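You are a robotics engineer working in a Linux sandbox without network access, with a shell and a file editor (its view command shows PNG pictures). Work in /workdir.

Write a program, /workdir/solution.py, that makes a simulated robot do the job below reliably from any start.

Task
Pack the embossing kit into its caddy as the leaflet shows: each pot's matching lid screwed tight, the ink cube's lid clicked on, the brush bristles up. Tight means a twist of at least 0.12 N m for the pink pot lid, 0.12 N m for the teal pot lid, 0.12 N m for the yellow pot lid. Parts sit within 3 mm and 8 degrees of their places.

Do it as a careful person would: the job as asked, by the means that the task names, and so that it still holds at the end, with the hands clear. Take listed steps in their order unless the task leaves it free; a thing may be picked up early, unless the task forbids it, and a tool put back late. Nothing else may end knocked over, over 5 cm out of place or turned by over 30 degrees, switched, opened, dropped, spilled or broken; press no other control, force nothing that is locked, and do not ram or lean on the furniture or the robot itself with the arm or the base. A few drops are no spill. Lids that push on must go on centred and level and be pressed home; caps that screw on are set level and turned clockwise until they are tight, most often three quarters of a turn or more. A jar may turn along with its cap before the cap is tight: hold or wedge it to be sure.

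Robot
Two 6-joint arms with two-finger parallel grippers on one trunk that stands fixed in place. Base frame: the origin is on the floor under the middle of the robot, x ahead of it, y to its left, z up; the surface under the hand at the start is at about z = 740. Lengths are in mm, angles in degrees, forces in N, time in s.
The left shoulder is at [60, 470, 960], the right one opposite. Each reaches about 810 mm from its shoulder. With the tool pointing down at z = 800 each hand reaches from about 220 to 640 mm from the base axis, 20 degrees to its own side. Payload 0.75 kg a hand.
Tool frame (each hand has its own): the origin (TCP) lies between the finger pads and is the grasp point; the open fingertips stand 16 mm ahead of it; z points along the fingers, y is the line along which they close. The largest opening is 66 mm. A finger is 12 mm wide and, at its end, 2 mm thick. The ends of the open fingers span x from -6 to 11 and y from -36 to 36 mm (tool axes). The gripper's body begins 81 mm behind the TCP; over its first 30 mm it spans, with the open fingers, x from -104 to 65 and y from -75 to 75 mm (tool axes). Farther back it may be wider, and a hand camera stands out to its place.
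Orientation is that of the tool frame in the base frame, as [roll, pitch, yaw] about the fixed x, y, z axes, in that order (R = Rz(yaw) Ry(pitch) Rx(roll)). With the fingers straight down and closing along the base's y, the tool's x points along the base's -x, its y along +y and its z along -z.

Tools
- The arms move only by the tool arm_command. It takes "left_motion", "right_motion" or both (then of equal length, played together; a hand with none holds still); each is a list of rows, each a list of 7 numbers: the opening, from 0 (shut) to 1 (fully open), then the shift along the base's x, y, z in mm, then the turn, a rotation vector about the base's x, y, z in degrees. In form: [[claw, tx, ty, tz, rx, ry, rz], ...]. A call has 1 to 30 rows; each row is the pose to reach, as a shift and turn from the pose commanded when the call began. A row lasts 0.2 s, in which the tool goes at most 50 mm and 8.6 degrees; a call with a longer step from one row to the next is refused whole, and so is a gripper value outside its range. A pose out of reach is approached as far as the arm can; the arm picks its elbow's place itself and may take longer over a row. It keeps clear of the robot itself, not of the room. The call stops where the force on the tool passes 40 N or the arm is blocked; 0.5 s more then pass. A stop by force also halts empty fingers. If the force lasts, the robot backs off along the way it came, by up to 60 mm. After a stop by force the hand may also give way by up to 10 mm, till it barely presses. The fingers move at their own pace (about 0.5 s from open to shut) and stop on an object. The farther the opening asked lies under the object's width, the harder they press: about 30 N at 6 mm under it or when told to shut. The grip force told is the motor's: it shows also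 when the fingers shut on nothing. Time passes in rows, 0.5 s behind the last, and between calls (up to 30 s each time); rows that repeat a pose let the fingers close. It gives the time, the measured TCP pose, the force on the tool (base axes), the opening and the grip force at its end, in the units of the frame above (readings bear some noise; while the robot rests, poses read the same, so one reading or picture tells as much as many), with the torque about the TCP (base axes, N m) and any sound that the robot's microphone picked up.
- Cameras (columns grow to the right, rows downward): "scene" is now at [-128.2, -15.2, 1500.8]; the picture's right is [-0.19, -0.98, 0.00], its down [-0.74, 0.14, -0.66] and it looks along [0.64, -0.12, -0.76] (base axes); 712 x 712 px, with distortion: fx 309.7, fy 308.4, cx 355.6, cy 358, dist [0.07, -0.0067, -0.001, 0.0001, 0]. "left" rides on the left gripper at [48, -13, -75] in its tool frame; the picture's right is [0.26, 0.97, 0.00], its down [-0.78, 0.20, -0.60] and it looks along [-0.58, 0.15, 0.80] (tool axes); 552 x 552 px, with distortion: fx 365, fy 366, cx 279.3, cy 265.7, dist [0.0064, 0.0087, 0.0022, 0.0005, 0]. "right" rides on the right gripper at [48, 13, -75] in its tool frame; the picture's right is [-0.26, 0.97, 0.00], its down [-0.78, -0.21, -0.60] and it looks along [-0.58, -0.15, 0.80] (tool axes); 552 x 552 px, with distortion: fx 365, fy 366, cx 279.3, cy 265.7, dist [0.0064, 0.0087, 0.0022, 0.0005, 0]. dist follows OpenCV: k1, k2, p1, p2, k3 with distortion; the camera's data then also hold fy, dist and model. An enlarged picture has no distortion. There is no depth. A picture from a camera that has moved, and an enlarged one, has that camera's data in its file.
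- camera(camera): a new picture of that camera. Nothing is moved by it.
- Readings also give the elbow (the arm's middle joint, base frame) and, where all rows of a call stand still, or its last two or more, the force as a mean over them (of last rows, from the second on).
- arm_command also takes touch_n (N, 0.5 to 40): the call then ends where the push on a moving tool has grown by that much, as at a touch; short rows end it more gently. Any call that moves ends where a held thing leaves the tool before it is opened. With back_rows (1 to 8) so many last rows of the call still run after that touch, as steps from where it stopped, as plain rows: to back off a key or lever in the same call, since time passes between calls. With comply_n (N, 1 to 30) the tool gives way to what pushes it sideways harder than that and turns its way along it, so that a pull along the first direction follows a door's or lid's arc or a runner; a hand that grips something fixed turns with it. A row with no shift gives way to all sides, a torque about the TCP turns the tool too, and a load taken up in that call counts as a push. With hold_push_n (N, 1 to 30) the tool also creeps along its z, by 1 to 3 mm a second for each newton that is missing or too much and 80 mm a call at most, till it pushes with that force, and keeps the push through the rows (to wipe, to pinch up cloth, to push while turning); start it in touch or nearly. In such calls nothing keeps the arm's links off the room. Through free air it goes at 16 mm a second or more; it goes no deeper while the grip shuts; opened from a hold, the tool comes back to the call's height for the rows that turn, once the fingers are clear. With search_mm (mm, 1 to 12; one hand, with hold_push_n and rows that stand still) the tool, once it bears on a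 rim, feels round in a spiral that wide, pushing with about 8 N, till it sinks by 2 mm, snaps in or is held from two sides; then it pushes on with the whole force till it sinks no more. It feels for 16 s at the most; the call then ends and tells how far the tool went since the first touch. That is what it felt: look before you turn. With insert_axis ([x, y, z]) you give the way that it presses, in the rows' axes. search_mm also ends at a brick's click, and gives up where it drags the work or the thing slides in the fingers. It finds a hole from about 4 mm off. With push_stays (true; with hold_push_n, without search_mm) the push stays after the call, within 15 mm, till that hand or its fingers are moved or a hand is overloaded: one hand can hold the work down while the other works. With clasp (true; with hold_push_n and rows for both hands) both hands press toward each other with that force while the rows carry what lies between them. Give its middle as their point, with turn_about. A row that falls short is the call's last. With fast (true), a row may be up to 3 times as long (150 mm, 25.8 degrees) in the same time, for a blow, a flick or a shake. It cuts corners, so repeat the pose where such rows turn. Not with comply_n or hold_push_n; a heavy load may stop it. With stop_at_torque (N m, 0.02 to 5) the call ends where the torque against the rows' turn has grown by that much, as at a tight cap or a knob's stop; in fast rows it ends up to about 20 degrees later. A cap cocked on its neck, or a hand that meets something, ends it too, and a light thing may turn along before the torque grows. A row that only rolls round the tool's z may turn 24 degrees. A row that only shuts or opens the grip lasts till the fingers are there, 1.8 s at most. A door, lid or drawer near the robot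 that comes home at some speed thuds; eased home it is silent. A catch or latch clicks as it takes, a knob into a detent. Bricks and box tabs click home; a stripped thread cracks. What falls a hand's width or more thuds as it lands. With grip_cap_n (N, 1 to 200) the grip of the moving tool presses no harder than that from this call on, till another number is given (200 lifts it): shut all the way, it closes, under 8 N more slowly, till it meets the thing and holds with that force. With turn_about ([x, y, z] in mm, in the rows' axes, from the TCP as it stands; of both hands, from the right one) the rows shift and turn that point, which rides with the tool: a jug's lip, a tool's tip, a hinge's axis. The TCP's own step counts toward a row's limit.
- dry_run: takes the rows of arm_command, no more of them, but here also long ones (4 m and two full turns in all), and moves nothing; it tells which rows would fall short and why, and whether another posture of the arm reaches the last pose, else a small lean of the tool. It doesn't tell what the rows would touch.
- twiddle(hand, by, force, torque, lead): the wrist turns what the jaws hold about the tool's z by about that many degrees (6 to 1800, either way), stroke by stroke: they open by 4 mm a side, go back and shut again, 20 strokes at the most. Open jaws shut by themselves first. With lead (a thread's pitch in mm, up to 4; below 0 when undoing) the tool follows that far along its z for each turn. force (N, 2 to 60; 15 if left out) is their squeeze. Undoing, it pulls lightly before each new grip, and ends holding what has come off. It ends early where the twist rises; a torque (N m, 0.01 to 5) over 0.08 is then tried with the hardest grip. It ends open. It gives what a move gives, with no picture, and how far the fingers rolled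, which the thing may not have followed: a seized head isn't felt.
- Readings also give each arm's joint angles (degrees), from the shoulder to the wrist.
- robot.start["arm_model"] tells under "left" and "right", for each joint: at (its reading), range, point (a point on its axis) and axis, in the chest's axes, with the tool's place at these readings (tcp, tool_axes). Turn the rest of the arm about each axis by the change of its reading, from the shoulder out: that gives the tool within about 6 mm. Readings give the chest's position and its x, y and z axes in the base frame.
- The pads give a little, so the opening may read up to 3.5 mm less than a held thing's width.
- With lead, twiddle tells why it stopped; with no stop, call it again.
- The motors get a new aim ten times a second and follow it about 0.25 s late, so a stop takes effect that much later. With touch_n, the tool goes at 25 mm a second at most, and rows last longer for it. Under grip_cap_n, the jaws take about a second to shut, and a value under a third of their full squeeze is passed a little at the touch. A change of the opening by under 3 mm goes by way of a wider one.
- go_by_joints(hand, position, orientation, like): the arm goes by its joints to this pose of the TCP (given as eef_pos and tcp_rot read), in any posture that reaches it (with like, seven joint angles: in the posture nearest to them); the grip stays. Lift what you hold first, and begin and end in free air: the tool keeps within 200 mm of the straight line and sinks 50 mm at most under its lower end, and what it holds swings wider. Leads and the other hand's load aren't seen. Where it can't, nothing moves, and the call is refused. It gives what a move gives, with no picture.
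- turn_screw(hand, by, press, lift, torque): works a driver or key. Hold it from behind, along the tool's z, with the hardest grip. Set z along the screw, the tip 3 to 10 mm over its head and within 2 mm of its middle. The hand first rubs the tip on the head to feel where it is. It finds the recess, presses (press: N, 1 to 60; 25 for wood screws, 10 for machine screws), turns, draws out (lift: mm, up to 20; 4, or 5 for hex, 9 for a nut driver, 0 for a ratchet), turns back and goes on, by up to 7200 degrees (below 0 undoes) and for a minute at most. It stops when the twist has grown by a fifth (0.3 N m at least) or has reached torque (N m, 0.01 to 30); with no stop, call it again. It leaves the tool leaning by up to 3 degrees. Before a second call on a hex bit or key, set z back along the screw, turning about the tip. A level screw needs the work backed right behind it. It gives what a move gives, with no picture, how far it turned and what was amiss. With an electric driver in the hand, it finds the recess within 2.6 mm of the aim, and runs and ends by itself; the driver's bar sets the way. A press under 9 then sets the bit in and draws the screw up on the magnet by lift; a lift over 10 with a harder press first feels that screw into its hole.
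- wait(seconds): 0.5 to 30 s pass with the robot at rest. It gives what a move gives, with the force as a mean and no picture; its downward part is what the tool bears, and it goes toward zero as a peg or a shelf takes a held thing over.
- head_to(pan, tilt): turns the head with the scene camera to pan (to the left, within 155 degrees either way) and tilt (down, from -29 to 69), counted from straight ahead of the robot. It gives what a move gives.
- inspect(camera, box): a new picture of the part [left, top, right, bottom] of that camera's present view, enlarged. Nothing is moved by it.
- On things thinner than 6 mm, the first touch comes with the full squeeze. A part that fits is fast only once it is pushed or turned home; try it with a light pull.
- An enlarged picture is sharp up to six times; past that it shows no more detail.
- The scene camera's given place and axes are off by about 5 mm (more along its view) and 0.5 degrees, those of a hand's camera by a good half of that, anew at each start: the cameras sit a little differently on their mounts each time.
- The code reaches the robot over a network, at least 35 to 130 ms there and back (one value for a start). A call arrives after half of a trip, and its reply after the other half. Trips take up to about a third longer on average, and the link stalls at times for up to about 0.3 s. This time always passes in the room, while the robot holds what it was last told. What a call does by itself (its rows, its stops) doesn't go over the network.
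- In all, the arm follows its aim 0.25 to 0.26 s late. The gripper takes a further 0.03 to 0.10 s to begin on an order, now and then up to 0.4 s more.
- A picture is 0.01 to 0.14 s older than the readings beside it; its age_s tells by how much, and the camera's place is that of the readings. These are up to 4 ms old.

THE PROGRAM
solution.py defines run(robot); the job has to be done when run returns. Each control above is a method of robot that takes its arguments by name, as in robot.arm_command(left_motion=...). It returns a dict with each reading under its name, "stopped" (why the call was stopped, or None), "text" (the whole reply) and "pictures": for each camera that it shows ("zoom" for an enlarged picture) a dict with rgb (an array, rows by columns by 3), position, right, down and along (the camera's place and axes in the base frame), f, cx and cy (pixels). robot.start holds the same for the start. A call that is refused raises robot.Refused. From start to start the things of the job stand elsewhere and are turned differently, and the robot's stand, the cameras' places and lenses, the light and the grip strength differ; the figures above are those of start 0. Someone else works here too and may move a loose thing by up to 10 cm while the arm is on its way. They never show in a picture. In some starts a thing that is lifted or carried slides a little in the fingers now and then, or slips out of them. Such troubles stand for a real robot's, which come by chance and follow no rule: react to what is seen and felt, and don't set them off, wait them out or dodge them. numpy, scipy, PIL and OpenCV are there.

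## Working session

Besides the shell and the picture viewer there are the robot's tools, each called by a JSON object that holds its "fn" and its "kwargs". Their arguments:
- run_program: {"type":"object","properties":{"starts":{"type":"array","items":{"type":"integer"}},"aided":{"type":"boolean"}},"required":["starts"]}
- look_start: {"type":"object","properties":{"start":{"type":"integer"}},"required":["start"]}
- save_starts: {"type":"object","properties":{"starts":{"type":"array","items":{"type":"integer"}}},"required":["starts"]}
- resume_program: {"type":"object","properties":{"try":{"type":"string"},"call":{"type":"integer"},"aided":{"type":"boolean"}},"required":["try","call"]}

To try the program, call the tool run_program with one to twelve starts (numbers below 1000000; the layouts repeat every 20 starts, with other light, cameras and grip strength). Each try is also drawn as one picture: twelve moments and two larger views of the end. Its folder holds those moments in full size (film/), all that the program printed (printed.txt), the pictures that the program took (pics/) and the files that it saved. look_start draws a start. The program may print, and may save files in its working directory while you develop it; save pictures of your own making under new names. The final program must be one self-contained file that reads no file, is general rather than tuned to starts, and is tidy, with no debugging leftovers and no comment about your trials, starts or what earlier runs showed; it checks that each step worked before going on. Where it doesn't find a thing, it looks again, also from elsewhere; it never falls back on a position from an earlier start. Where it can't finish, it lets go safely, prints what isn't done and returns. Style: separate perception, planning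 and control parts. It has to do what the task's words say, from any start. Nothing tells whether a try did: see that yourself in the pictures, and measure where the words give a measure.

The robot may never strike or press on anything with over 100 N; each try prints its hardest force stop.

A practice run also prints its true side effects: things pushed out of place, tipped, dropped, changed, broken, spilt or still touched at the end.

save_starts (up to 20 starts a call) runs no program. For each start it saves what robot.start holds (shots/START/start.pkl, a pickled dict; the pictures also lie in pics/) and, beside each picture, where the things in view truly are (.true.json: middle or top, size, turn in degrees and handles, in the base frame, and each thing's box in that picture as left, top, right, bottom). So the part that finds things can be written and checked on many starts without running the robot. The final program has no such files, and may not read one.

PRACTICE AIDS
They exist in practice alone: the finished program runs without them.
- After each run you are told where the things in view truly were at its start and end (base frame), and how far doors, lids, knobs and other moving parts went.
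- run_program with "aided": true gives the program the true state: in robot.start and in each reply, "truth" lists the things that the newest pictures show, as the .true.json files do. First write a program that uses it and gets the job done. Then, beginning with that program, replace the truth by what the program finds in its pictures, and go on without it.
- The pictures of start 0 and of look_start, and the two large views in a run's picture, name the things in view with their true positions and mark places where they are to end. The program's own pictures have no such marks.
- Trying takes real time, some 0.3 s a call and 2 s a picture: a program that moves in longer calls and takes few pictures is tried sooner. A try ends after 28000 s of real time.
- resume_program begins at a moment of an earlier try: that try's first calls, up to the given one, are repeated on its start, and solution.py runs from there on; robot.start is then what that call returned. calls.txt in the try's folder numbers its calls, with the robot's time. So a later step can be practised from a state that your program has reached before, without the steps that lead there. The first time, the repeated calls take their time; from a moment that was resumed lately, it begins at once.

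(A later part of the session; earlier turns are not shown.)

```bash
cd /workdir && cat src/a_base.py src/b_kin.py src/c_shapes.py
```

```text
"""Pack the embossing kit into its caddy."""
import contextlib
import copy
import itertools
import re
from collections import Counter
from typing import NamedTuple

import numpy as np
import cv2
from scipy.optimize import least_squares
from scipy.spatial.transform import Rotation

X, Y, Z = np.eye(3)
COMPASS = np.array([[np.cos(angle), np.sin(angle)] for angle in np.arange(16) * np.pi / 8])


class Setback(Exception):
    """A step went wrong; the job goes on with a new look at the table."""


def unit(v):
    v = np.asarray(v, float)
    return v / (np.linalg.norm(v, axis=-1, keepdims=True) + 1e-12)


def grid(*ranges):
    return np.array([*itertools.product(*ranges)], float)


def turn(vector):
    """Rotation matrix of a rotation vector in degrees."""
    return cv2.Rodrigues(np.radians(np.asarray(vector, float)))[0]


def turn_of(matrix):
    return Rotation.from_matrix(matrix[:3, :3]).as_rotvec(degrees=True)


def pose(position=(0, 0, 0), rotation=np.eye(3)):
    result = np.eye(4)
    result[:3, :3], result[:3, 3] = rotation, position
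    return result


def inverse(frame):
    return pose(-frame[:3, :3].T @ frame[:3, 3], frame[:3, :3].T)


def apply(frame, points):
    return np.asarray(points, float) @ frame[:3, :3].T + frame[:3, 3]


def nudged(frame, step):
    """The frame shifted by step[:3] and turned about its own origin by step[3:], in outer axes."""
    step = np.r_[step, np.zeros(6 - len(step))]
    return pose(frame[:3, 3] + step[:3], turn(step[3:]) @ frame[:3, :3])


def step_between(start, goal):
    """The step for which nudged(start, step) is the goal."""
    return np.r_[goal[:3, 3] - start[:3, 3], turn_of(goal[:3, :3] @ start[:3, :3].T)]


def about(point, vector):
    """The motion that turns about a point."""
    return pose(point, turn(vector)) @ pose(-point)


def lean(frame):
    """The angle between a frame's z axis and the vertical."""
    return np.degrees(np.arccos(np.clip(frame[2, 2], -1, 1)))


# ---------------------------------------------------------------- kinematics

FLANGE = np.array([[0.0, 0, 1], [0, 1, 0], [-1, 0, 0]])     # tool axes when the arm points straight ahead


class Chain:
    """An arm with a spherical wrist. Angles count the same way round for both arms."""

    def __init__(self, model, chest):
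        points = np.array(model["point"]) + chest
        self.shoulder = points[1]
        upper = points[3] - points[1]
        self.upper = np.linalg.norm(upper)
        self.fore = np.linalg.norm(points[5] - points[3])
        self.hand = np.linalg.norm(np.array(model["tcp"]) + chest - points[5])
        outward = np.cross(model["axis"][1], Z)
        self.crook = np.degrees(np.arctan2(upper @ outward, upper[2])) - model["at"][1]

    def links(self, q):
        """The joints' axes, a point on each, and the tool's pose."""
        rotation, axes = np.eye(3), []
        for axis, angle in zip((Z, Y, Y, X, Y, X), q - np.array([0, 0, 90, 0, 0, 0])):
            axes.append(rotation @ axis)
            rotation = rotation @ turn(axis * angle)
        elbow = self.shoulder + turn(axes[1] * (q[1] + self.crook)) @ Z * self.upper
        wrist = elbow + axes[3] * self.fore
        points = [self.shoulder, self.shoulder, elbow, wrist, wrist, wrist]
        return np.array(axes), np.array(points), pose(wrist + axes[5] * self.hand, rotation @ FLANGE)

    def forward(self, q):
        return self.links(q)[2]

    def solve(self, frame, reserve=0.2):
        """Joint angles for a tool pose, with the elbow up, the wrist bent down and some reach in reserve."""
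        x, y, z = frame[:3, 3] - frame[:3, 2] * self.hand - self.shoulder
        span = np.clip(np.linalg.norm([x, y, z]), 50, self.upper + self.fore - reserve)
        at_shoulder = np.arccos((self.upper ** 2 + span ** 2 - self.fore ** 2) / (2 * self.upper * span))
        at_wrist = np.arccos((self.fore ** 2 + span ** 2 - self.upper ** 2) / (2 * self.fore * span))
        rise = np.arctan2(z, np.hypot(x, y))
        waist, lift, pitch = np.degrees([np.arctan2(y, x), np.pi / 2 - rise - at_shoulder, at_wrist - rise])
        lift -= self.crook
        rest = (turn(Z * waist) @ turn(Y * pitch)).T @ frame[:3, :3] @ FLANGE.T
        wrist = [np.arctan2(rest[1, 0], -rest[2, 0]), np.arccos(np.clip(rest[0, 0], -1, 1)),
                 np.arctan2(rest[0, 1], rest[0, 2])]
        return np.r_[waist, lift, pitch - lift + 90, np.degrees(wrist)]

    def slopes(self, q, point):
        """Shift of a point of the tool and turn of the tool per degree of each joint."""
        axes, points, tool = self.links(q)
        return np.r_[np.radians(np.cross(axes, apply(tool, point) - points)).T, axes.T]


def pose_read(reply, side):
    rotation = Rotation.from_euler("xyz", reply[f"{side}_tcp_rot"], degrees=True)
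    return pose(reply[f"{side}_eef_pos"], rotation.as_matrix())


def pose_of_camera(picture):
    axes = np.array([picture["right"], picture["down"], picture["along"]]).T
    return pose(picture["position"], Rotation.from_matrix(axes).as_matrix())


class ArmModel:
    """Where tool and hand camera truly are at given joint readings."""

    ERROR_SIZES = np.array([1.2, 0.7, 0.7, 3, 3, 4] + [12, 12, 3] + [3] * 3 + [0.4] * 3)

    def __init__(self, start, side):
        self.side = side
        self.chain = Chain(start["arm_model"][side], np.array(start["chest position"]))
        self.mount = inverse(pose_read(start, side)) @ pose_of_camera(start["pictures"][side])
        self.errors = np.zeros(15)      # of the joints' zeros, the shoulder's place and the camera's mount

    def tool(self, q):
        return nudged(self.chain.forward(q + self.errors[:6]), self.errors[6:9])

    def camera(self, q):
        return self.tool(q) @ nudged(self.mount, self.errors[9:])

    def joints(self, tool):
        return self.chain.solve(nudged(tool, -self.errors[6:9]), 4) - self.errors[:6]

    def joints_for_shift(self, q, point, shift, joints, facing=None):
        """Joint angles that shift a point of the tool with some joints only, turning the tool least."""
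        q, weights = q.copy(), np.array([10, 10, 10, 1, 1, 3])
        place = apply(self.tool(q), point) + shift
        facing = self.tool(q) if facing is None else facing
        for _ in range(3):
            miss = np.r_[place - apply(self.tool(q), point), step_between(self.tool(q), facing)[3:]]
            slopes = self.chain.slopes(q + self.errors[:6], point)[:, joints]
            q[joints] += np.linalg.lstsq(slopes * weights[:, None], miss * weights, rcond=None)[0]
        return q


# ---------------------------------------------------------------- perception: what the things look like

TABLE = 740.0
OPENING = 66.0
OTHER, PINK, TEAL, YELLOW, BLACK, WHITE, GREY, BROWN, RED, WOOD, SLATE, UNSEEN = range(12)
POWDERS = {"pink": PINK, "teal": TEAL, "yellow": YELLOW}

# The mix of red, green and blue that rises at an edge of each colour; all zero stands for any change.
ANY_CHANGE, BRIGHTER = np.zeros(3), np.ones(3) / 3
RISING = {PINK: (0.6, -1, 0.4), TEAL: (-1, 0.5, 0.5), YELLOW: (-0.3, 1.3, -1), BLACK: -BRIGHTER,
          WHITE: (0, 0.3, 0.7), BROWN: -BRIGHTER, RED: (0.9, -1.2, 0), WOOD: (1, 0, -1), SLATE: (-1, 0, 1)}

# How a colour that is seen (column) bears out a colour that is expected (row).
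BEARS_OUT = 2 * np.eye(12) - 1
BEARS_OUT[:, UNSEEN] = BEARS_OUT[OTHER] = 0
BEARS_OUT[[BLACK, SLATE], GREY] = 0
BEARS_OUT[np.ix_([PINK, TEAL, YELLOW], [WHITE, GREY, BLACK])] = 0.2, 0.2, 0
BEARS_OUT[WHITE, GREY] = 0.7
BEARS_OUT[GREY, WHITE] = 1
BEARS_OUT[GREY, [SLATE, WOOD]] = BEARS_OUT[BROWN, [BLACK, RED]] = 0
BEARS_OUT[RED, BROWN] = 0.7
BEARS_OUT[YELLOW, WOOD] = BEARS_OUT[PINK, BROWN] = 0


def edge(points, tangents, inward, rising, weight=1.0):
    """Rows of edge samples: place, direction, the way in which a colour mix rises, that mix, and a weight."""
    rows = np.empty((len(points), 13))
    rows[:, :3], rows[:, 3:6], rows[:, 6:9], rows[:, 9:12], rows[:, 12] = points, tangents, inward, rising, weight
    return rows


def spread_over(low, high, spacing):
    count = max(1, round((high - low) / spacing))
    return low + (np.arange(count) + 0.5) / count * (high - low)


class Solid:
    """An upright cylinder (given one width) or box (given two) between two heights."""

    def __init__(self, width, low, high, colour=OTHER, at=(0, 0), top=None, weight=1.0, shaded=False):
        self.round = np.isscalar(width)
        self.half = np.r_[np.broadcast_to(width, 2), high - low] / 2
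        self.centre = np.r_[at, (low + high) / 2]
        self.colour, self.top, self.weight = colour, top or colour, weight
        self.shaded = shaded        # whether a hand's shadow may take its colour away
        self.spacing = max(2.2, self.half[:2].max() / 18)
        self.corners = self.contour()
        following = np.roll(self.corners, -1, 0)
        self.rim, self.tangents = (self.corners + following) / 2, unit(following - self.corners)
        self.outward = np.cross(self.tangents, Z)

    def contour(self):
        if self.round:
            angle = spread_over(0, 2 * np.pi, self.spacing / self.half[0])
            return np.c_[np.cos(angle), np.sin(angle), 0 * angle] * self.half[0]
        corners = np.array([[1, 1, 0], [-1, 1, 0], [-1, -1, 0], [1, -1, 0], [1, 1, 0]]) * self.half
        return np.vstack([np.linspace(a, b, int(np.linalg.norm(b - a) / self.spacing) + 1, endpoint=False)
                          for a, b in zip(corners, corners[1:])])

    def distance(self, points):
        local = np.abs(points - self.centre)
        if self.round:
            local = np.stack([np.hypot(local[..., 0], local[..., 1]), local[..., 2]], -1)
        beyond = local - self.half[-local.shape[-1]:]
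        return np.sqrt(np.sum(np.maximum(beyond, 0) ** 2, -1)) + np.minimum(beyond.max(-1), 0)

    def blocks(self, points, eye, margin=0.0):
        """Which of the points it hides from the eye, when widened by a margin."""
        start, way = points - self.centre, eye - points + 1e-9
        half = self.half + [margin, margin, 0]
        near, far = np.sort([(-half - start) / way, (half - start) / way], 0)
        if self.round:
            a, b, c = (np.sum(u[:, :2] * v[:, :2], 1) for u, v in ((way, way), (start, way), (start, start)))
            root = np.sqrt(np.maximum(b * b - a * (c - half[0] ** 2), 0))
            near[:, :2], far[:, :2] = ((-b - root) / a)[:, None], ((-b + root) / a)[:, None]
        return far.min(1) > np.maximum(near.max(1), 1e-5)

    def side_faces(self, eye):
        return np.sum((eye - self.centre - self.rim) * self.outward, 1) > 0

    def top_edge(self, rising, weight):
        return edge(self.centre + self.rim + Z * self.half, self.tangents, -self.outward, rising, weight)

    def edges(self, eye):
        """Samples along its outline and creases as the eye sees them."""
        faces, rows = self.side_faces(eye), []
        rising = {} if self.shaded and np.linalg.norm(eye) < 130 else RISING
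        side = rising.get(self.colour, ANY_CHANGE)
        for normal, colour in ((Z, self.top), (-Z, self.colour)):
            points = self.centre + self.rim + normal * self.half
            if (eye - points[0]) @ normal > 0:
                rows.append(edge(points, self.tangents, -self.outward, rising.get(colour, ANY_CHANGE), self.weight))
                if self.half[2] < 1:
                    rows[-1][:, 12] *= min(1, 3 * unit(eye - self.centre) @ normal)
                elif colour == self.colour:
                    rows[-1][faces, 9:] = np.r_[ANY_CHANGE, 0.3 * self.weight]
            elif self.half[2] > 1:
                rows.append(edge(points, self.tangents, -normal, side, self.weight)[faces])
        if self.half[2] > 1:
            heights = spread_over(-self.half[2], self.half[2], self.spacing)[:, None] * Z
            rows += [edge(self.centre + corner + heights, Z, -unit(corner), side, self.weight)
                     for corner in self.corners[faces != np.roll(faces, 1)]]
        return np.vstack(rows + [np.empty((0, 13))])

    def skin(self, spacing):
        """Rows of samples of its surface: place, normal and colour."""
        contour = self.corners[:, :2].astype(np.float32)
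        spots = grid(*(spread_over(-half, half, spacing) for half in self.half[:2]))
        inside = [(x, y, 0) for x, y in spots if cv2.pointPolygonTest(contour, (x, y), True) > 0.6]
        rows = [np.r_[point + normal * self.half, normal, colour]
                for normal, colour in ((Z, self.top), (-Z, self.colour)) for point in inside]
        if self.half[2] > spacing / 4:
            rows += [np.r_[self.rim[i] + z * Z, self.outward[i], self.colour]
                     for i in spread_over(0, len(self.rim), spacing / self.spacing).astype(int)
                     for z in spread_over(-self.half[2], self.half[2], spacing)]
        return np.reshape(rows, (-1, 7)) + np.r_[self.centre, np.zeros(4)]

    def cage(self):
        """Points on its two rims and round its middle."""
        return np.vstack([self.centre + self.corners + share * Z * self.half for share in (-1, 0, 1)])


class Flower(Solid):
    """The eight petals printed on the ink cube's lid."""

    def contour(self):
        angle = np.arange(64) * np.pi / 32
        radius = self.half[0] * np.tile([1, 0.96, 0.87, 0.75, 0.62, 0.75, 0.87, 0.96], 8)
        return np.c_[np.cos(angle), np.sin(angle), 0 * angle] * radius[:, None]


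class Thing:
    """A thing on the table: the solids that are seen, those that are touched, and its believed pose."""

    def __init__(self, name, solids, hull=None):
        self.name, self.solids, self.hull = name, solids, hull or solids[:1]
        self.height = max(solid.centre[2] + solid.half[2] for solid in self.hull)
        for solid in {*self.solids, *self.hull}:
            solid.centre[2] -= self.height / 2
        self.colour, self.round, self.breadth = solids[0].top, self.hull[0].round, 2 * self.hull[0].half[0]
        self.cage = np.vstack([solid.cage() for solid in self.hull])
        self.radius = np.linalg.norm(self.cage, axis=1).max()
        self.skins = [solid.skin(1.5 * solids[0].spacing) for solid in solids]
        self.frame = None

    def distance(self, points):
        local = apply(inverse(self.frame), points)
        return np.min([solid.distance(local) for solid in self.hull], 0)

    def blocks(self, points, eye):
        local, eye = apply(inverse(self.frame), points + Z), apply(inverse(self.frame), eye)
        return np.any([solid.blocks(local, eye, 1.5) for solid in self.solids], 0)

    def unhidden(self, groups, eye):
        """Of each solid's samples, those that the thing's other solids leave in view."""
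        for solid, rows in zip(self.solids, groups):
            for other in self.solids:
                if other is not solid:
                    rows = rows[~other.blocks(rows[:, :3], eye)]
            yield rows

    def edges(self, eye):
        rows = np.vstack([*self.unhidden([solid.edges(eye) for solid in self.solids], eye)])
        return rows[rows[:, 12] > 0]

    def skin(self, eye):
        facing = [rows[np.sum((eye - rows[:, :3]) * rows[:, 3:6], 1) > 0] for rows in self.skins]
        return np.vstack([*self.unhidden(facing, eye)])

    def resting(self, spot, attitude):
        return pose(spot - Z * (self.cage @ attitude[2]).min(), attitude)

    def attitudes(self):
        """The ways in which it may be found turned."""
        return [turn(Z * yaw) for yaw in range(0, 180, 10)]

    def fallen_attitudes(self):
        return []


class Leaflet(Thing):
    LEAN = 63

    def __init__(self):
        super().__init__("leaflet", [Solid((297, 420), 0, 1.5, WHITE)])

    def attitudes(self):
        return [turn(Z * yaw) @ turn(-Y * self.LEAN) for yaw in range(-40, 41, 10)]


class Caddy(Thing):
    FLOOR = -4.0
    WELLS = {PINK: (-70, 31), TEAL: (0, 31), YELLOW: (70, 31)}
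    POCKET, BRUSH_HOLE = (-36, -33), (70, -33)

    def __init__(self):
        super().__init__("caddy", [Solid((216, 130), 0, 22, WOOD, weight=0.7),
                                   Solid((56.4, 30.4), 22, 22.5, WHITE, (24, -35.05), weight=0.7)])
        holes = [(41.5, at) for at in self.WELLS.values()]
        holes += [(np.full(2, 41.6), self.POCKET), (14.6, self.BRUSH_HOLE)]
        self.throats = [Solid(width, self.FLOOR, 9.7, at=at) for width, at in holes]
        self.mouths = [Solid(width + 0.8, 10.9, 11, at=at) for width, at in holes]
        self.spots = [Solid(31.6, self.FLOOR, self.FLOOR + 0.6, colour, at) for colour, at in self.WELLS.items()]

    def edges(self, eye):
        rows = [super().edges(eye)]
        rows += [hole.top_edge(-BRIGHTER, 0.4)[~hole.side_faces(eye)] for hole in self.throats]
        rows += [hole.top_edge(-BRIGHTER, 0.4)[hole.side_faces(eye)] for hole in self.mouths]
        for spot, mouth in zip(self.spots, self.mouths):
            ring = spot.top_edge(RISING[spot.colour], 1)
            rows.append(ring[mouth.blocks(ring[:, :3], eye, -2)])
        return np.vstack(rows)

    def attitudes(self):
        return [turn(Z * yaw) for yaw in range(0, 360, 15)]


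class Part(Thing):
    """A part of the kit. It belongs with its foot at a place of the caddy, perhaps on top of another part."""

    def __init__(self, name, solids, hull, place, entry, grip, bite=4.4, pitch=0, under=None):
        super().__init__(name, solids, hull)
        self.place, self.under = np.array(place) + Z * self.height / 2, under
        self.foot = -Z * self.height / 2
        self.entry = entry                      # how far above its place it meets the rim
        self.grip = self.foot + Z * grip        # where it is held
        self.bite = bite                        # how far the fingertips reach past that
        self.pitch = pitch                      # the slant at which it is best held
        self.width = 2 * min(self.hull, key=lambda solid: solid.distance(self.grip)).half[1]
        self.likes = [pose(rotation=turn(Z * yaw)) for yaw in range(0, 360, 15 if self.round else 90)]
        self.fastened = False                   # of a lid: whether it is screwed tight or clicked on
        self.turned = 0                         # of a screw lid: how far it has been turned on its pot

    def attitudes(self):
        return [turn(Z * yaw) for yaw in range(0, 1 if self.round else 90, 10)]

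    def fallen_attitudes(self):
        tips = [180 * Y, *(np.r_[17 * bearing, 0] for bearing in COMPASS[::2])]
        return ([turn(tip) @ attitude for tip in tips for attitude in self.attitudes()[::2]]
                + [turn(Z * yaw) @ turn(Y * 90) for yaw in range(0, 360, 15)])

    def nearest_like(self, frame, other):
        """Of the poses in which it looks as it does in this one, that which is nearest to another."""
        return max((frame @ like for like in self.likes), key=lambda same: np.sum(same[:3, :3] * other[:3, :3]))


def make_pot(name, colour):
    solids = [Solid(37.3, 3.4, 36, colour, weight=0.5), Solid(32, 33, 44.3, colour, weight=0.4, shaded=True),
              Solid(35.5, 47.6, 47.9, GREY, weight=0.6), Solid(26.1, 47.9, 48, colour, weight=1.5)]
    pot = Part(f"{name} pot", solids, [Solid(40, 0, 38), Solid(36, 38, 48)],
               (*Caddy.WELLS[colour], Caddy.FLOOR), entry=15, grip=25, bite=7.4)
    beside_label = np.abs(pot.skins[0][:, 2]) > 8
    pot.skins[0] = pot.skins[0][beside_label]
    return pot


def make_lid(name, pot):
    return Part(f"{name} lid", [Solid(42.6, 0.7, 11.5, pot.colour)], [Solid(43, 0, 12)],
                (*Caddy.WELLS[pot.colour], Caddy.FLOOR + 39), entry=9, grip=5.5, under=pot)


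def make_cube():
    solids = [Solid((39, 39), 0, 23, BLACK), Solid((36.6, 36.6), 23, 26.3, BLACK, weight=0.2),
              Solid((32.5, 32.5), 26.3, 28.4, WHITE, weight=1.5, shaded=True)]
    return Part("ink cube", solids, solids, (*Caddy.POCKET, Caddy.FLOOR), entry=15, grip=17)


def make_cube_lid(cube):
    solids = [Solid((40.6, 40.6), 0, 12, GREY, top=WHITE), Flower(27.7, 12, 12.1, BLACK)]
    return Part("ink cube lid", solids, None, (*Caddy.POCKET, Caddy.FLOOR + 22), entry=7, grip=5.5, under=cube)


def make_brush():
    solids = [Solid(13.3, 0, 59, BROWN), Solid(13.9, 59, 76, GREY, weight=0.5),
              Solid(16, 76, 94, WOOD, weight=0), Solid(10, 94, 99, WOOD, weight=0)]
    return Part("brush", solids, solids, (*Caddy.BRUSH_HOLE, Caddy.FLOOR), entry=15, grip=68, pitch=30)


FINGERTIP = 15.4


def finger_corners(gap, side, length=35.4):
    """The corners of a finger's wedge in the tool frame: four at the tip, four farther back."""
    tip = np.array([[-1.6, 0, FINGERTIP], [8.4, 0, FINGERTIP], [8.4, 1.2, FINGERTIP], [-1.6, 1.2, FINGERTIP]])
    root = np.array([[-13.8, 3.2, -20], [12, 3.2, -20], [15.7, 15.9, -20], [-13.8, 15.9, -20]])
    return (np.vstack([tip, tip + (root - tip) * length / 35.4]) + Y * gap / 2) * [1, side, 1]


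def finger_edges(gap, eye):
    """Samples along the outlines of both fingers."""
    faces = [(0, 1, 2, 3), (0, 1, 5, 4), (1, 2, 6, 5), (2, 3, 7, 6), (3, 0, 4, 7)]
    rows = []
    for side in (1, -1):
        corners, seen = finger_corners(gap, side), {}
        for face in faces:
            a, b, c, d = corners[list(face)]
            normal, middle = np.cross(c - a, d - b), (a + b + c + d) / 4
            seen[face] = (normal @ (middle - corners.mean(0))) * (normal @ (eye - middle)) > 0
        for one, other in itertools.combinations(faces, 2):
            if set(one) & set(other) and seen[one] != seen[other]:
                a, b = corners[list(set(one) & set(other))]
                shares = spread_over(0.05, 0.95, 1.5 / np.linalg.norm(b - a))[:, None]
                rows.append(edge(a + shares * (b - a), unit(b - a), unit(corners.mean(0) - (a + b) / 2), -BRIGHTER))
    return np.vstack(rows)
```

```bash
cd /workdir && cat src/d_views.py src/e_eyes.py
```

```text
# ---------------------------------------------------------------- perception: fitting things to pictures

BOARD_RGB = np.array([136, 150, 152])
FOUND = 0.5         # the least quality of a fit that is believed


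class View:
    """A picture with its lens, its colours balanced, and the believed pose of its camera."""

    def __init__(self, picture, frame, gain=np.ones(3)):
        self.rgb = cv2.GaussianBlur((picture["rgb"] * gain).astype(np.float32), (0, 0), 0.8)
        self.focal = np.array([picture["f"], picture.get("fy", picture["f"])])
        self.centre = np.array([picture["cx"], picture["cy"]])
        self.dist = picture.get("dist")
        self.frame, self.gain = frame, gain
        self.tones, self.colours = np.log(self.rgb + 30), self.name_colours()

    @property
    def eye(self):
        return self.frame[:3, 3]

    def name_colours(self):
        red, green, blue = cv2.split(self.rgb)
        overexposed = red > 248 * self.gain[0]
        red = np.where(overexposed, np.maximum(red, 1.13 * green), red)
        hue, vivid, bright = cv2.split(cv2.cvtColor(cv2.merge([red, green, blue]), cv2.COLOR_RGB2HSV))
        rules = [(bright < 0.5, UNSEEN),
                 ((hue > 280) & (hue < 356) & (vivid > 0.22) & (bright > 50), PINK),
                 ((hue > 160) & (hue < 205) & (vivid > 0.3) & (bright > 28), TEAL),
                 ((hue > 35) & (hue < 70) & (vivid > np.interp(hue, [35, 42, 50], [0.68, 0.46, 0.3]))
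                  & (bright > 50), YELLOW),
                 ((hue < 24) & (vivid > 0.33) & (bright > 115), RED),
                 (((hue > 350) | (hue < 25)) & (vivid > 0.33) & (bright > 30), BROWN),
                 ((bright < 50) | (bright < 90) & (vivid < 0.25), BLACK),
                 ((hue < 55) & (vivid > 0.22), WOOD),
                 ((hue > 120) & (hue < 240) & (vivid > 0.04) & (bright < 185), SLATE),
                 ((vivid < 0.22) & (bright > 170), WHITE),
                 (vivid < 0.22, GREY)]
        return np.select(*zip(*rules), OTHER).astype(np.uint8)

    def pixels(self, points):
        local = apply(inverse(self.frame), points)
        xy = np.clip(local[..., :2] / np.maximum(local[..., 2:], 1.0), -9, 9)
        if self.dist is not None:
            x, y = xy[..., 0], xy[..., 1]
            k1, k2, p1, p2, k3 = self.dist
            r2 = np.minimum(x * x + y * y, 3.0)
            radial = 1 + r2 * (k1 + r2 * (k2 + r2 * k3))
            xy = np.stack([x * radial + 2 * p1 * x * y + p2 * (r2 + 2 * x * x),
                           y * radial + 2 * p2 * x * y + p1 * (r2 + 2 * y * y)], -1)
        return xy * self.focal + self.centre

    def scale(self, point):
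        """Pixels per millimetre at a point."""
        return self.focal[0] / max(apply(inverse(self.frame), point)[2], 30)

    def moved(self, frame, shift, plane):
        """The frame moved in a plane (two columns) so that its picture shifts by so many pixels."""
        slopes = self.pixels(frame[:3, 3] + plane.T) - self.pixels(frame[:3, 3])
        return nudged(frame, plane @ np.linalg.lstsq(slopes.T, shift, rcond=None)[0])

    def tones_at(self, pixels):
        return cv2.remap(self.tones, pixels.astype(np.float32), None, cv2.INTER_LINEAR)

    def rgb_at(self, points):
        """The colours of those of the points that are in view."""
        pixels = self.pixels(points)[None].astype(np.float32)
        return cv2.remap(self.rgb, pixels, None, cv2.INTER_NEAREST)[self.colours_at(pixels) != UNSEEN]

    def colours_at(self, pixels):
        return cv2.remap(self.colours, pixels.astype(np.float32), None, cv2.INTER_NEAREST, borderValue=UNSEEN)

    def placed(self, frame):
        view = copy.copy(self)
        view.frame = frame
        return view

    def without_black(self):
        view = copy.copy(self)
        view.colours = np.where(self.colours == BLACK, UNSEEN, self.colours).astype(np.uint8)
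        return view

    def without(self, clouds, margin=1):
        """The same view with whatever lies within these clouds of points left out."""
        view = copy.copy(self)
        view.colours = self.colours.copy()
        for points in clouds:
            outline = cv2.convexHull(self.pixels(points).astype(np.int32))
            cv2.fillConvexPoly(view.colours, outline, UNSEEN)
            cv2.polylines(view.colours, [outline], True, UNSEEN, int(2 * margin))
        return view


def spread_of(shift, turn_angle):
    """Covariance of a pose from standard deviations along and about the three axes."""
    return np.diag(np.r_[np.broadcast_to(shift, 3), np.broadcast_to(turn_angle, 3)].astype(float) ** 2)


def spread_along(step):
    step = np.r_[step, np.zeros(6 - len(step))]
    return np.outer(step, step)


def fuse(frame, spread, other, other_spread):
    """Two estimates of a pose made into one."""
    trust = spread @ np.linalg.inv(spread + other_spread)
    return nudged(frame, trust @ step_between(frame, other))


def edge_pixels(view, frame, edges):
    """Where the samples fall in the picture, and their inward normals there."""
    at = view.pixels(apply(frame, edges[:, :3]))
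    along = view.pixels(apply(frame, edges[:, :3] + 0.2 * edges[:, 3:6])) - at
    inward = view.pixels(apply(frame, edges[:, :3] + 0.2 * edges[:, 6:9])) - at
    normal = unit(np.c_[-along[:, 1], along[:, 0]])
    return at, normal * np.sign(np.sum(normal * inward, 1))[:, None]


def edge_contrast(view, edges, at, normal, reach):
    """Relative rise of each sample's colour mix across the given pixels (samples x places x 2)."""
    inner, outer = at + reach * normal[:, None], at - reach * normal[:, None]
    change = view.tones_at(inner) - view.tones_at(outer)
    rise = np.maximum(change @ edges[:, 9:12, None].astype(np.float32), 0)[..., 0]
    any_change = ~edges[:, 9:12].any(1)
    rise[any_change] = np.sqrt(change[any_change] ** 2 @ BRIGHTER)
    seen = (view.colours_at(inner) != UNSEEN) & (view.colours_at(outer) != UNSEEN)
    return seen * rise, seen


def shifts_within(radius, stride):
    ticks = np.arange(-int(radius / stride), int(radius / stride) + 1) * stride
    return np.stack(np.meshgrid(ticks, ticks), -1).reshape(-1, 2)


def edge_match(view, frame, edges, shifts, stride):
    """Per shift, how well the picture's edges bear out the samples (-0.25 to 0.75)."""
    at, normal = edge_pixels(view, frame, edges)
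    rise, seen = edge_contrast(view, edges, at[:, None] + shifts, normal, stride * 0.9)
    return edges[:, 12] @ (rise ** 2 / (rise ** 2 + 0.2 ** 2) - 0.25 * seen) / edges[:, 12].sum()


def best_shifted(view, frames, edges, radius):
    """Of some poses, each shifted across the picture, the one whose edges match best."""
    stride = max(2.0, radius / 12)
    shifts = shifts_within(radius, stride)
    scores = np.array([edge_match(view, frame, edges, shifts, stride) for frame in frames])
    which, shift = np.unravel_index(np.argmax(scores), scores.shape)
    return view.moved(frames[which], shifts[shift], view.frame[:3, :2])


def edge_equations(view, frame, edges, width):
    """Per sample: how a step of the pose moves it, how far the picture's edge lies from it, and how sure that is."""
    at, normal = edge_pixels(view, frame, edges)
    offsets = np.linspace(-2.5, 2.5, 21) * width
    rise, seen = edge_contrast(view, edges, at[:, None] + offsets[:, None] * normal[:, None], normal,
                               max(1.0, width / 3))
    pull = rise ** 4 * np.exp(-0.5 * (offsets / width) ** 2)
    miss = pull @ offsets / (pull.sum(1) + 1e-12)
    peak = pull.max(1) ** 0.5
    visible = seen[:, 6:15].all(1)
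    sure = peak / (peak + 0.04 ** 2) * visible / (1 + (miss / (0.7 * width)) ** 4)
    points = apply(frame, edges[:, :3])
    slopes = np.sum((view.pixels(points[:, None] + 0.1 * np.eye(3)) - at[:, None]) * normal[:, None], 2) / 0.1
    return np.c_[slopes, np.radians(np.cross(points - frame[:3, 3], slopes))], miss, sure, visible


class Fit:
    """A pose fitted to a picture: its covariance and the share of the expected edges that were found."""

    def __init__(self, frame, spread=None, support=0.0):
        self.frame, self.spread, self.support = frame, spread, support
        self.likeness = self.shown = 0.0        # how well the colours agree, and the share that is in view
        self.doubt = self.credit = 0.0          # how far it would float, and how usual its attitude is

    @property
    def quality(self):
        return (self.support + self.likeness) / 2 * min(1.0, 0.5 + self.shown) - self.doubt

    @property
    def merit(self):
        return self.quality + self.credit * (self.quality > FOUND)


def fit_edges(view, outline, frame, expected, freedom, width):
    """Move an outline onto the picture's edges, searching ever more narrowly."""
    restraint = np.linalg.inv(freedom)
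    for width in [*np.geomspace(max(width, 2), 2, 2 + int(np.log2(max(width, 2)))), 2]:
        edges = outline(frame)
        if len(edges) < 12:
            return Fit(frame)
        for _ in range(4):
            slopes, miss, sure, visible = edge_equations(view, frame, edges, width)
            weight = sure * edges[:, 12] / width ** 2
            information = slopes.T @ (slopes * weight[:, None]) + restraint
            push = slopes.T @ (weight * miss) + restraint @ step_between(frame, expected)
            frame = nudged(frame, np.linalg.solve(information, push))
    spread = np.linalg.inv(information) + spread_of(0.2, 0.15)
    return Fit(frame, spread, (sure > 0.5) @ edges[:, 12] / (visible @ edges[:, 12] + 2))


def colour_match(view, thing, frame, skin, shifts):
    """Per shift, how well the picture's colours bear out the thing (-1 to 1), and the share that is in view."""
    points = apply(frame, skin[:, :3])
    weight = np.sum(unit(view.eye - points) * (skin[:, 3:6] @ frame[:3, :3].T), 1) * (skin[:, 6] != OTHER)
    weight /= weight.sum() + 1e-9
    seen = view.colours_at(view.pixels(points)[:, None] + shifts)
    outline = view.pixels(apply(frame, thing.cage))
    around = outline[np.argmax(outline @ COMPASS.T, 0)] + COMPASS * view.scale(frame[:3, 3]) * (1 + thing.radius / 10)
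    around = np.vstack([around, (around + np.roll(around, 1, 0)) / 2])
    spill = np.mean(view.colours_at(around[:, None] + shifts) == thing.colour, 0)
    return weight @ BEARS_OUT[skin[:, 6:].astype(int), seen] - 0.7 * spill, weight @ (seen != UNSEEN)


def in_view(view, frame, rows, others):
    """The rows whose points are not hidden behind other things."""
    way = unit(view.eye - frame[:3, 3])
    reach = np.linalg.norm(rows[:, :3], axis=1).max(initial=0)
    for other in others:
        if np.linalg.norm(np.cross(other.frame[:3, 3] - frame[:3, 3], way)) < reach + other.radius:
            rows = rows[~other.blocks(apply(frame, rows[:, :3]), view.eye)]
    return rows


def fit_thing(view, thing, frame, others, leeway, freedom=spread_of(12, 12), variants=(), width=12):
    """Fit a thing that lies within some millimetres of a pose, or of variants of it, and judge the fit."""
    def outline(at):
        return in_view(view, frame, thing.edges(apply(inverse(at), view.eye)), others)

    radius, edges = leeway * view.scale(frame[:3, 3]), outline(frame)
    if len(edges) < 12:
        return Fit(frame)
    start = best_shifted(view, [frame, *variants], edges, radius)
    fit = fit_edges(view, outline, start, pose(frame[:3, 3], start[:3, :3]), freedom, min(radius / 2, width))
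    whole = thing.skin(apply(inverse(fit.frame), view.eye))
    skin = in_view(view, frame, whole, others)
    if fit.spread is None or len(skin) < 5:
        return Fit(frame)
    match, shown = colour_match(view, thing, fit.frame, skin, np.zeros((1, 2)))
    fit.likeness, fit.shown = match[0] / max(shown[0], 0.1), shown[0] * len(skin) / len(whole)
    fit.spread += spread_along((fit.frame[:3, 3] - view.eye) * 0.4 / thing.breadth) + spread_of(0, 15 / thing.radius)
    return fit


def likely_poses(view, thing, attitudes, spots, cell, count=6):
    """The poses in the cells round some spots at which the picture suits the thing best."""
    found = []
    for spot in spots:
        middle = spot + Z * thing.height / 4
        stride = 0.075 * cell * view.scale(middle)
        shifts = shifts_within(8.5 * stride, stride)
        if np.mean(view.colours_at(view.pixels(middle) + shifts[None]) == thing.colour) < 0.02:
            continue
        for attitude in attitudes:
            frame = thing.resting(spot, attitude)
            eye = apply(inverse(frame), view.eye)
            skin = thing.skin(eye)
            match = colour_match(view, thing, frame, skin[::1 + len(skin) // 200], shifts)[0]
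            if match.max() < -0.5:
                break
            if match.max() > 0:
                near = shifts[match > 0]
                match = match[match > 0] + 2 * edge_match(view, frame, thing.edges(eye), near, stride)
                found.append((match.max(), frame, near[np.argmax(match)]))
    found.sort(key=lambda entry: -entry[0])
    poses = []
    for _, frame, shift in found[:60]:
        frame = view.moved(frame, shift, np.eye(3)[:, :2])
        if all(np.linalg.norm(step_between(frame, other)) > 25 for other in poses):
            poses.append(frame)
    return poses[:count]


# ---------------------------------------------------------------- perception: the table and what is on it

class World:
    """What is believed to be where."""

    def __init__(self):
        self.platform = Thing("robot's platform", [Solid((430, 1250), 0, 95)])
        self.platform.frame = pose([-35, 0, TABLE + 47.5])
        self.board = Thing("board", [Solid((300, 720), 8.9, 9, SLATE)], [Solid((300, 720), 0, 9)])
        self.leaflet, self.caddy = Leaflet(), Caddy()
        basket = [Solid((180, 140), 50, 75, TEAL, weight=0), Solid((292, 224), 0, 50, WHITE)]
        self.basket = Thing("basket", basket, [Solid((300, 230), 0, 50), Solid(140, 50, 115)])
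        self.stand = Thing("brush stand", [Solid((48, 48), 0, 22, RED), Solid(8, 22, 50, weight=0)])
        self.pots = [make_pot(name, colour) for name, colour in POWDERS.items()]
        self.lids = [make_lid(name, pot) for name, pot in zip(POWDERS, self.pots)]
        self.cube, self.brush = make_cube(), make_brush()
        self.cube_lid = make_cube_lid(self.cube)
        self.parts = [*self.pots, *self.lids, self.cube, self.cube_lid, self.brush]
        self.things = [self.platform, self.board, self.leaflet, self.basket, self.caddy, self.stand, *self.parts]

    def besides(self, *things):
        return [thing for thing in self.things if thing not in things and thing.frame is not None]

    def distance(self, points, *ignored, table=True):
        """From each point to the table or the nearest thing on it, up to a hand's width."""
        flat = np.reshape(points, (-1, 3))
        nearest = np.minimum(flat[:, 2] - TABLE * table, 110)
        for thing in self.besides(*ignored):
            near = np.sum((flat - thing.frame[:3, 3]) ** 2, 1) < (thing.radius + nearest) ** 2
            if near.any():
                nearest[near] = np.minimum(nearest[near], thing.distance(flat[near]))
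        return nearest.reshape(np.shape(points)[:-1])

    def ground(self, points, thing):
        """The height at which a thing would rest under each point."""
        height = np.full(np.shape(points)[:-1], TABLE)
        bases = [self.board, self.caddy] if thing in self.parts else [self.board] * (thing in (self.caddy, self.stand))
        for base in bases:
            over = np.all(np.abs(apply(inverse(base.frame), points))[..., :2] < base.hull[0].half[:2], -1)
            height[over] = base.frame[2, 3] + base.height / 2
        return height

    def move(self, thing, frame):
        """Give a thing a new pose; the caddy takes along what sits in it."""
        if thing is self.caddy:
            for part in [*filter(self.sits, self.parts)]:
                part.frame = frame @ inverse(thing.frame) @ part.frame
        thing.frame = frame

    def place_of(self, part):
        return self.caddy.frame @ pose(part.place)

    def sockets(self, thing):
        """The poses in which something holds the thing upright."""
        sockets = []
        if thing in self.parts and self.caddy.frame is not None and (not thing.under or self.sits(thing.under)):
            sockets.append(self.place_of(thing))
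        if thing is self.brush and self.stand.frame is not None:
            sockets.append(self.stand.frame @ pose(Z * (thing.height / 2 - 6.5)))
        return sockets

    def sits(self, part):
        """Whether a part is at its place, or a lid ready to be fastened there."""
        if part.frame is None or self.caddy.frame is None:
            return False
        off = inverse(part.nearest_like(self.place_of(part), part.frame)) @ part.frame
        angle = lean(off) if part.round else np.linalg.norm(turn_of(off))
        return np.hypot(*off[:2, 3]) < 3 and angle < 6 and abs(off[2, 3]) < (7 if part.under else 3)

    def settle(self, thing, fit):
        """Correct a fit by the knowledge that the thing stands in a socket or rests on the ground."""
        for socket in self.sockets(thing):
            play = spread_of([1, 1, 3 if thing.under else 1], [2, 2, 50 if thing.round else 2])
            socket = thing.nearest_like(socket, fit.frame)
            miss = step_between(fit.frame, socket)
            if miss @ np.linalg.solve(fit.spread + play, miss) < 20:
                fit.frame, fit.credit = fuse(fit.frame, fit.spread, socket, play), 0.22
                return fit
        sizes, axes = np.linalg.eigh(fit.spread[:3, :3])
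        level = levelled(fit.frame, thing.round)
        flat = np.linalg.norm(step_between(fit.frame, level)) < np.clip(180 / thing.radius, 1.5, 6)
        frame = level if flat else fit.frame
        steps = np.arange(-90, 90, 0.25)
        points = apply(frame, thing.cage[::3]) + steps[:, None, None] * axes[:, 2]
        gaps = np.min(points[..., 2] - self.ground(points, thing), 1)
        costs = np.where(gaps > 4, 16, gaps ** 2) + steps ** 2 / sizes[2]
        best = np.argmin(costs)
        if gaps[best] < 4:
            rest = nudged(frame, steps[best] * axes[:, 2] - gaps[best] * Z)
            fit.frame = fuse(fit.frame, fit.spread, rest, LYING_FLAT if flat else spread_of([50, 50, 2], 50))
        fit.doubt = costs[best] / 150
        fit.credit = 0.12 * self.bears(thing, fit.frame) + 0.06 * fit.frame[2, 2] + 0.04 * flat
        return fit

    def bears(self, thing, frame):
        """Whether a thing in this pose is propped up on all sides."""
        points = apply(frame, thing.cage)
        props = points[self.distance(points, thing) < 2.5] - frame[:3, 3]
        return len(props) > 0 and (props[:, :2] @ COMPASS.T).max(0).min() > 3


LYING_FLAT = spread_of([50, 50, 0.5], [0.2, 0.2, 50])
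UPRIGHT = spread_of([50, 50, 0.1], [0.05, 0.05, 20])


def levelled(frame, rolls=False):
    """The frame turned to lie flat on its lowest face, or on its side if it rolls."""
    upmost = max([*frame[:3, :3].T, *-frame[:3, :3].T], key=lambda axis: axis[2])
    if rolls and abs(frame[2, 2]) < 0.7:
        upmost = unit(Z - frame[2, 2] * frame[:3, 2])
    return nudged(frame, np.r_[0, 0, 0, np.degrees(np.cross(upmost, Z))])


def search(world, view, thing, attitudes, beyond=200):
    """Rough poses of a thing that may be anywhere in a view."""
    cell = min(1.5 * thing.radius, 130)
    spots = grid(np.arange(beyond, 850, cell), np.arange(-750, 550, cell), [TABLE])
    spots[:, 2] = world.ground(spots, thing)
    known = [apply(other.frame, other.cage) for other in world.besides(thing, world.board, world.caddy)]
    return likely_poses(view.without(known), thing, attitudes, spots, cell)


def best_fit(world, view, thing, guesses, leeway, rival=None):
    """The most credible fit near any of some poses, each tried both freely tilted and lying flat."""
    others, fits = world.besides(thing, world.board), [rival or Fit(None)]
    for guess in guesses:
        free = fit_thing(view, thing, guess, others, leeway)
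        flat = fit_thing(view, thing, levelled(guess, thing.round), others, leeway, spread_of(12, [1, 1, 12]),
                         [levelled(free.frame, thing.round)], width=3)
        fits += [world.settle(thing, fit) for fit in (flat, free) if fit.support]
    return max(fits, key=lambda fit: fit.merit)


def find(world, view, thing):
    """The pose of a thing, where it is expected or else anywhere in the view; None if it isn't seen."""
    fit = best_fit(world, view, thing, [thing.frame] * (thing.frame is not None) + world.sockets(thing), 6)
    fit.credit += 0.05
    for attitudes in (thing.attitudes(), thing.fallen_attitudes()):
        if fit.merit < 0.92:
            fit = best_fit(world, view, thing, search(world, view, thing, attitudes), 3 + thing.radius / 6, fit)
    return fit.frame if fit.quality > FOUND else None


def square_around(view, points, margin=4):
    """The square part of a picture that holds these points."""
    pixels, size = view.pixels(points), len(view.rgb)
    low, high = np.clip([pixels.min(0) - margin, pixels.max(0) + margin], 0, size)
    side = int(np.clip((high - low).max(), size / 6, size))
    left, top = np.clip((low + high - side) / 2, 0, size - side).astype(int).tolist()
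    return [left, top, left + side, top + side]


def stitched(tiles):
    """One picture from enlarged parts of the same camera's view."""
    focal = np.mean([tile["f"] for tile in tiles])
    corners = np.array([(np.array([[0], [len(tile["rgb"])]]) - [tile["cx"], tile["cy"]]) * focal / tile["f"]
                        for tile in tiles])
    centre = -corners[:, 0].min(0)
    width, height = (corners[:, 1].max(0) + centre).astype(int).tolist()
    rgb = np.zeros((height, width, 3), np.uint8)
    for tile, corner in zip(tiles, corners[:, 0]):
        cv2.warpAffine(np.ascontiguousarray(tile["rgb"]), np.c_[np.eye(2) * focal / tile["f"], corner + centre],
                       (width, height), rgb, borderMode=cv2.BORDER_TRANSPARENT)
    return dict(rgb=rgb, f=focal, cx=centre[0], cy=centre[1])


def balance_on_board(view, world):
    """The gains with which a picture shows the board, which covers most of the work area, in its usual colour."""
    board = world.board
    if board.frame is None:
        seen = view.rgb_at(grid(range(300, 600, 10), range(-450, 350, 10), [TABLE]))
    else:
        bare = in_view(view, board.frame, board.skin(Z * 1000), world.besides(board))
        seen = view.rgb_at(apply(board.frame, bare[:, :3]))
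    return view.gain * BOARD_RGB / np.median(seen, 0) if len(seen) > 15 else view.gain


class HeadCamera:
    """Finds and follows all things from above, while the arms are out of the way."""

    def __init__(self, robot, world):
        self.robot, self.world = robot, world
        picture = robot.start["pictures"]["scene"]
        self.wide = View(picture, pose_of_camera(picture))
        self.gain = np.ones(3)

    def picture(self, *areas):
        return stitched([self.robot.inspect(camera="scene", box=square_around(self.wide, area))["pictures"]["zoom"]
                         for area in areas])

    def view(self, picture):
        platform = self.world.platform
        return View(picture, self.wide.frame, self.gain).without([apply(platform.frame, platform.cage)])

    def find_large(self, view, thing, beyond=0):
        """Find one of the large things, which the black arms may partly hide, beyond some distance ahead."""
        world, view = self.world, view.without_black()
        fits = [fit_thing(view, thing, guess, world.besides(thing, world.board), 30, UPRIGHT)
                for guess in search(world, view, thing, thing.attitudes(), beyond)]
        best = max(fits, key=lambda fit: fit.support * fit.shown + 0.2 * fit.likeness, default=Fit(None))
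        if best.support > 0.5:
            thing.frame = best.frame

    def look_round(self):
        """Find the large things, in a picture of the whole table."""
        world, picture = self.world, self.picture(grid((300, 850), (-750, 550), (TABLE, 800)))
        for _ in range(2):
            self.gain = balance_on_board(self.view(picture), world)
            self.find_large(self.view(picture), world.board)
        if world.board.frame is None:
            raise Setback("the board is not to be seen")
        self.level(self.look_closely())
        view = self.view(picture)
        for thing in (world.leaflet, world.basket):
            self.find_large(view, thing, beyond=world.board.frame[0, 3] + 150)

    def look_closely(self):
        """A sharp view of the board and the table round it."""
        x, y = self.world.board.frame[:2, 3]
        return self.view(self.picture(*(grid((x - 170, x + 260), (y + at - 175, y + at + 175), [TABLE + 20])
                                        for at in (-350, 350, 0))))

    def level(self, view):
        """Correct the camera's pose so that it sees the board lie flat on the table."""
        board = self.world.board
        seen = fit_thing(view, board, board.frame, self.world.besides(board), 10).frame
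        camera = nudged(view.frame, step_between(seen, levelled(seen)))
        board.frame = camera @ inverse(view.frame) @ seen
        rise = Z * (TABLE + board.height / 2 - board.frame[2, 3])
        board.frame = nudged(board.frame, rise)
        self.wide.frame = nudged(camera, rise)

    def find_caddy(self, view):
        frame = find(self.world, view.without_black(), self.world.caddy)
        if frame is None:
            raise Setback("the caddy is not to be seen")
        self.world.move(self.world.caddy, frame)

    def survey(self):
        """Bring the poses of the caddy and the parts up to date."""
        world, view = self.world, self.look_closely()
        self.find_caddy(view)
        things = [world.stand, *world.parts[::-1]]
        for _ in range(2):
            for thing in things:
                if not any(part.under is thing and (part.fastened or world.sits(part)) for part in world.parts):
                    thing.frame = find(world, view, thing)
            things = [thing for thing in things if thing.frame is None]
```

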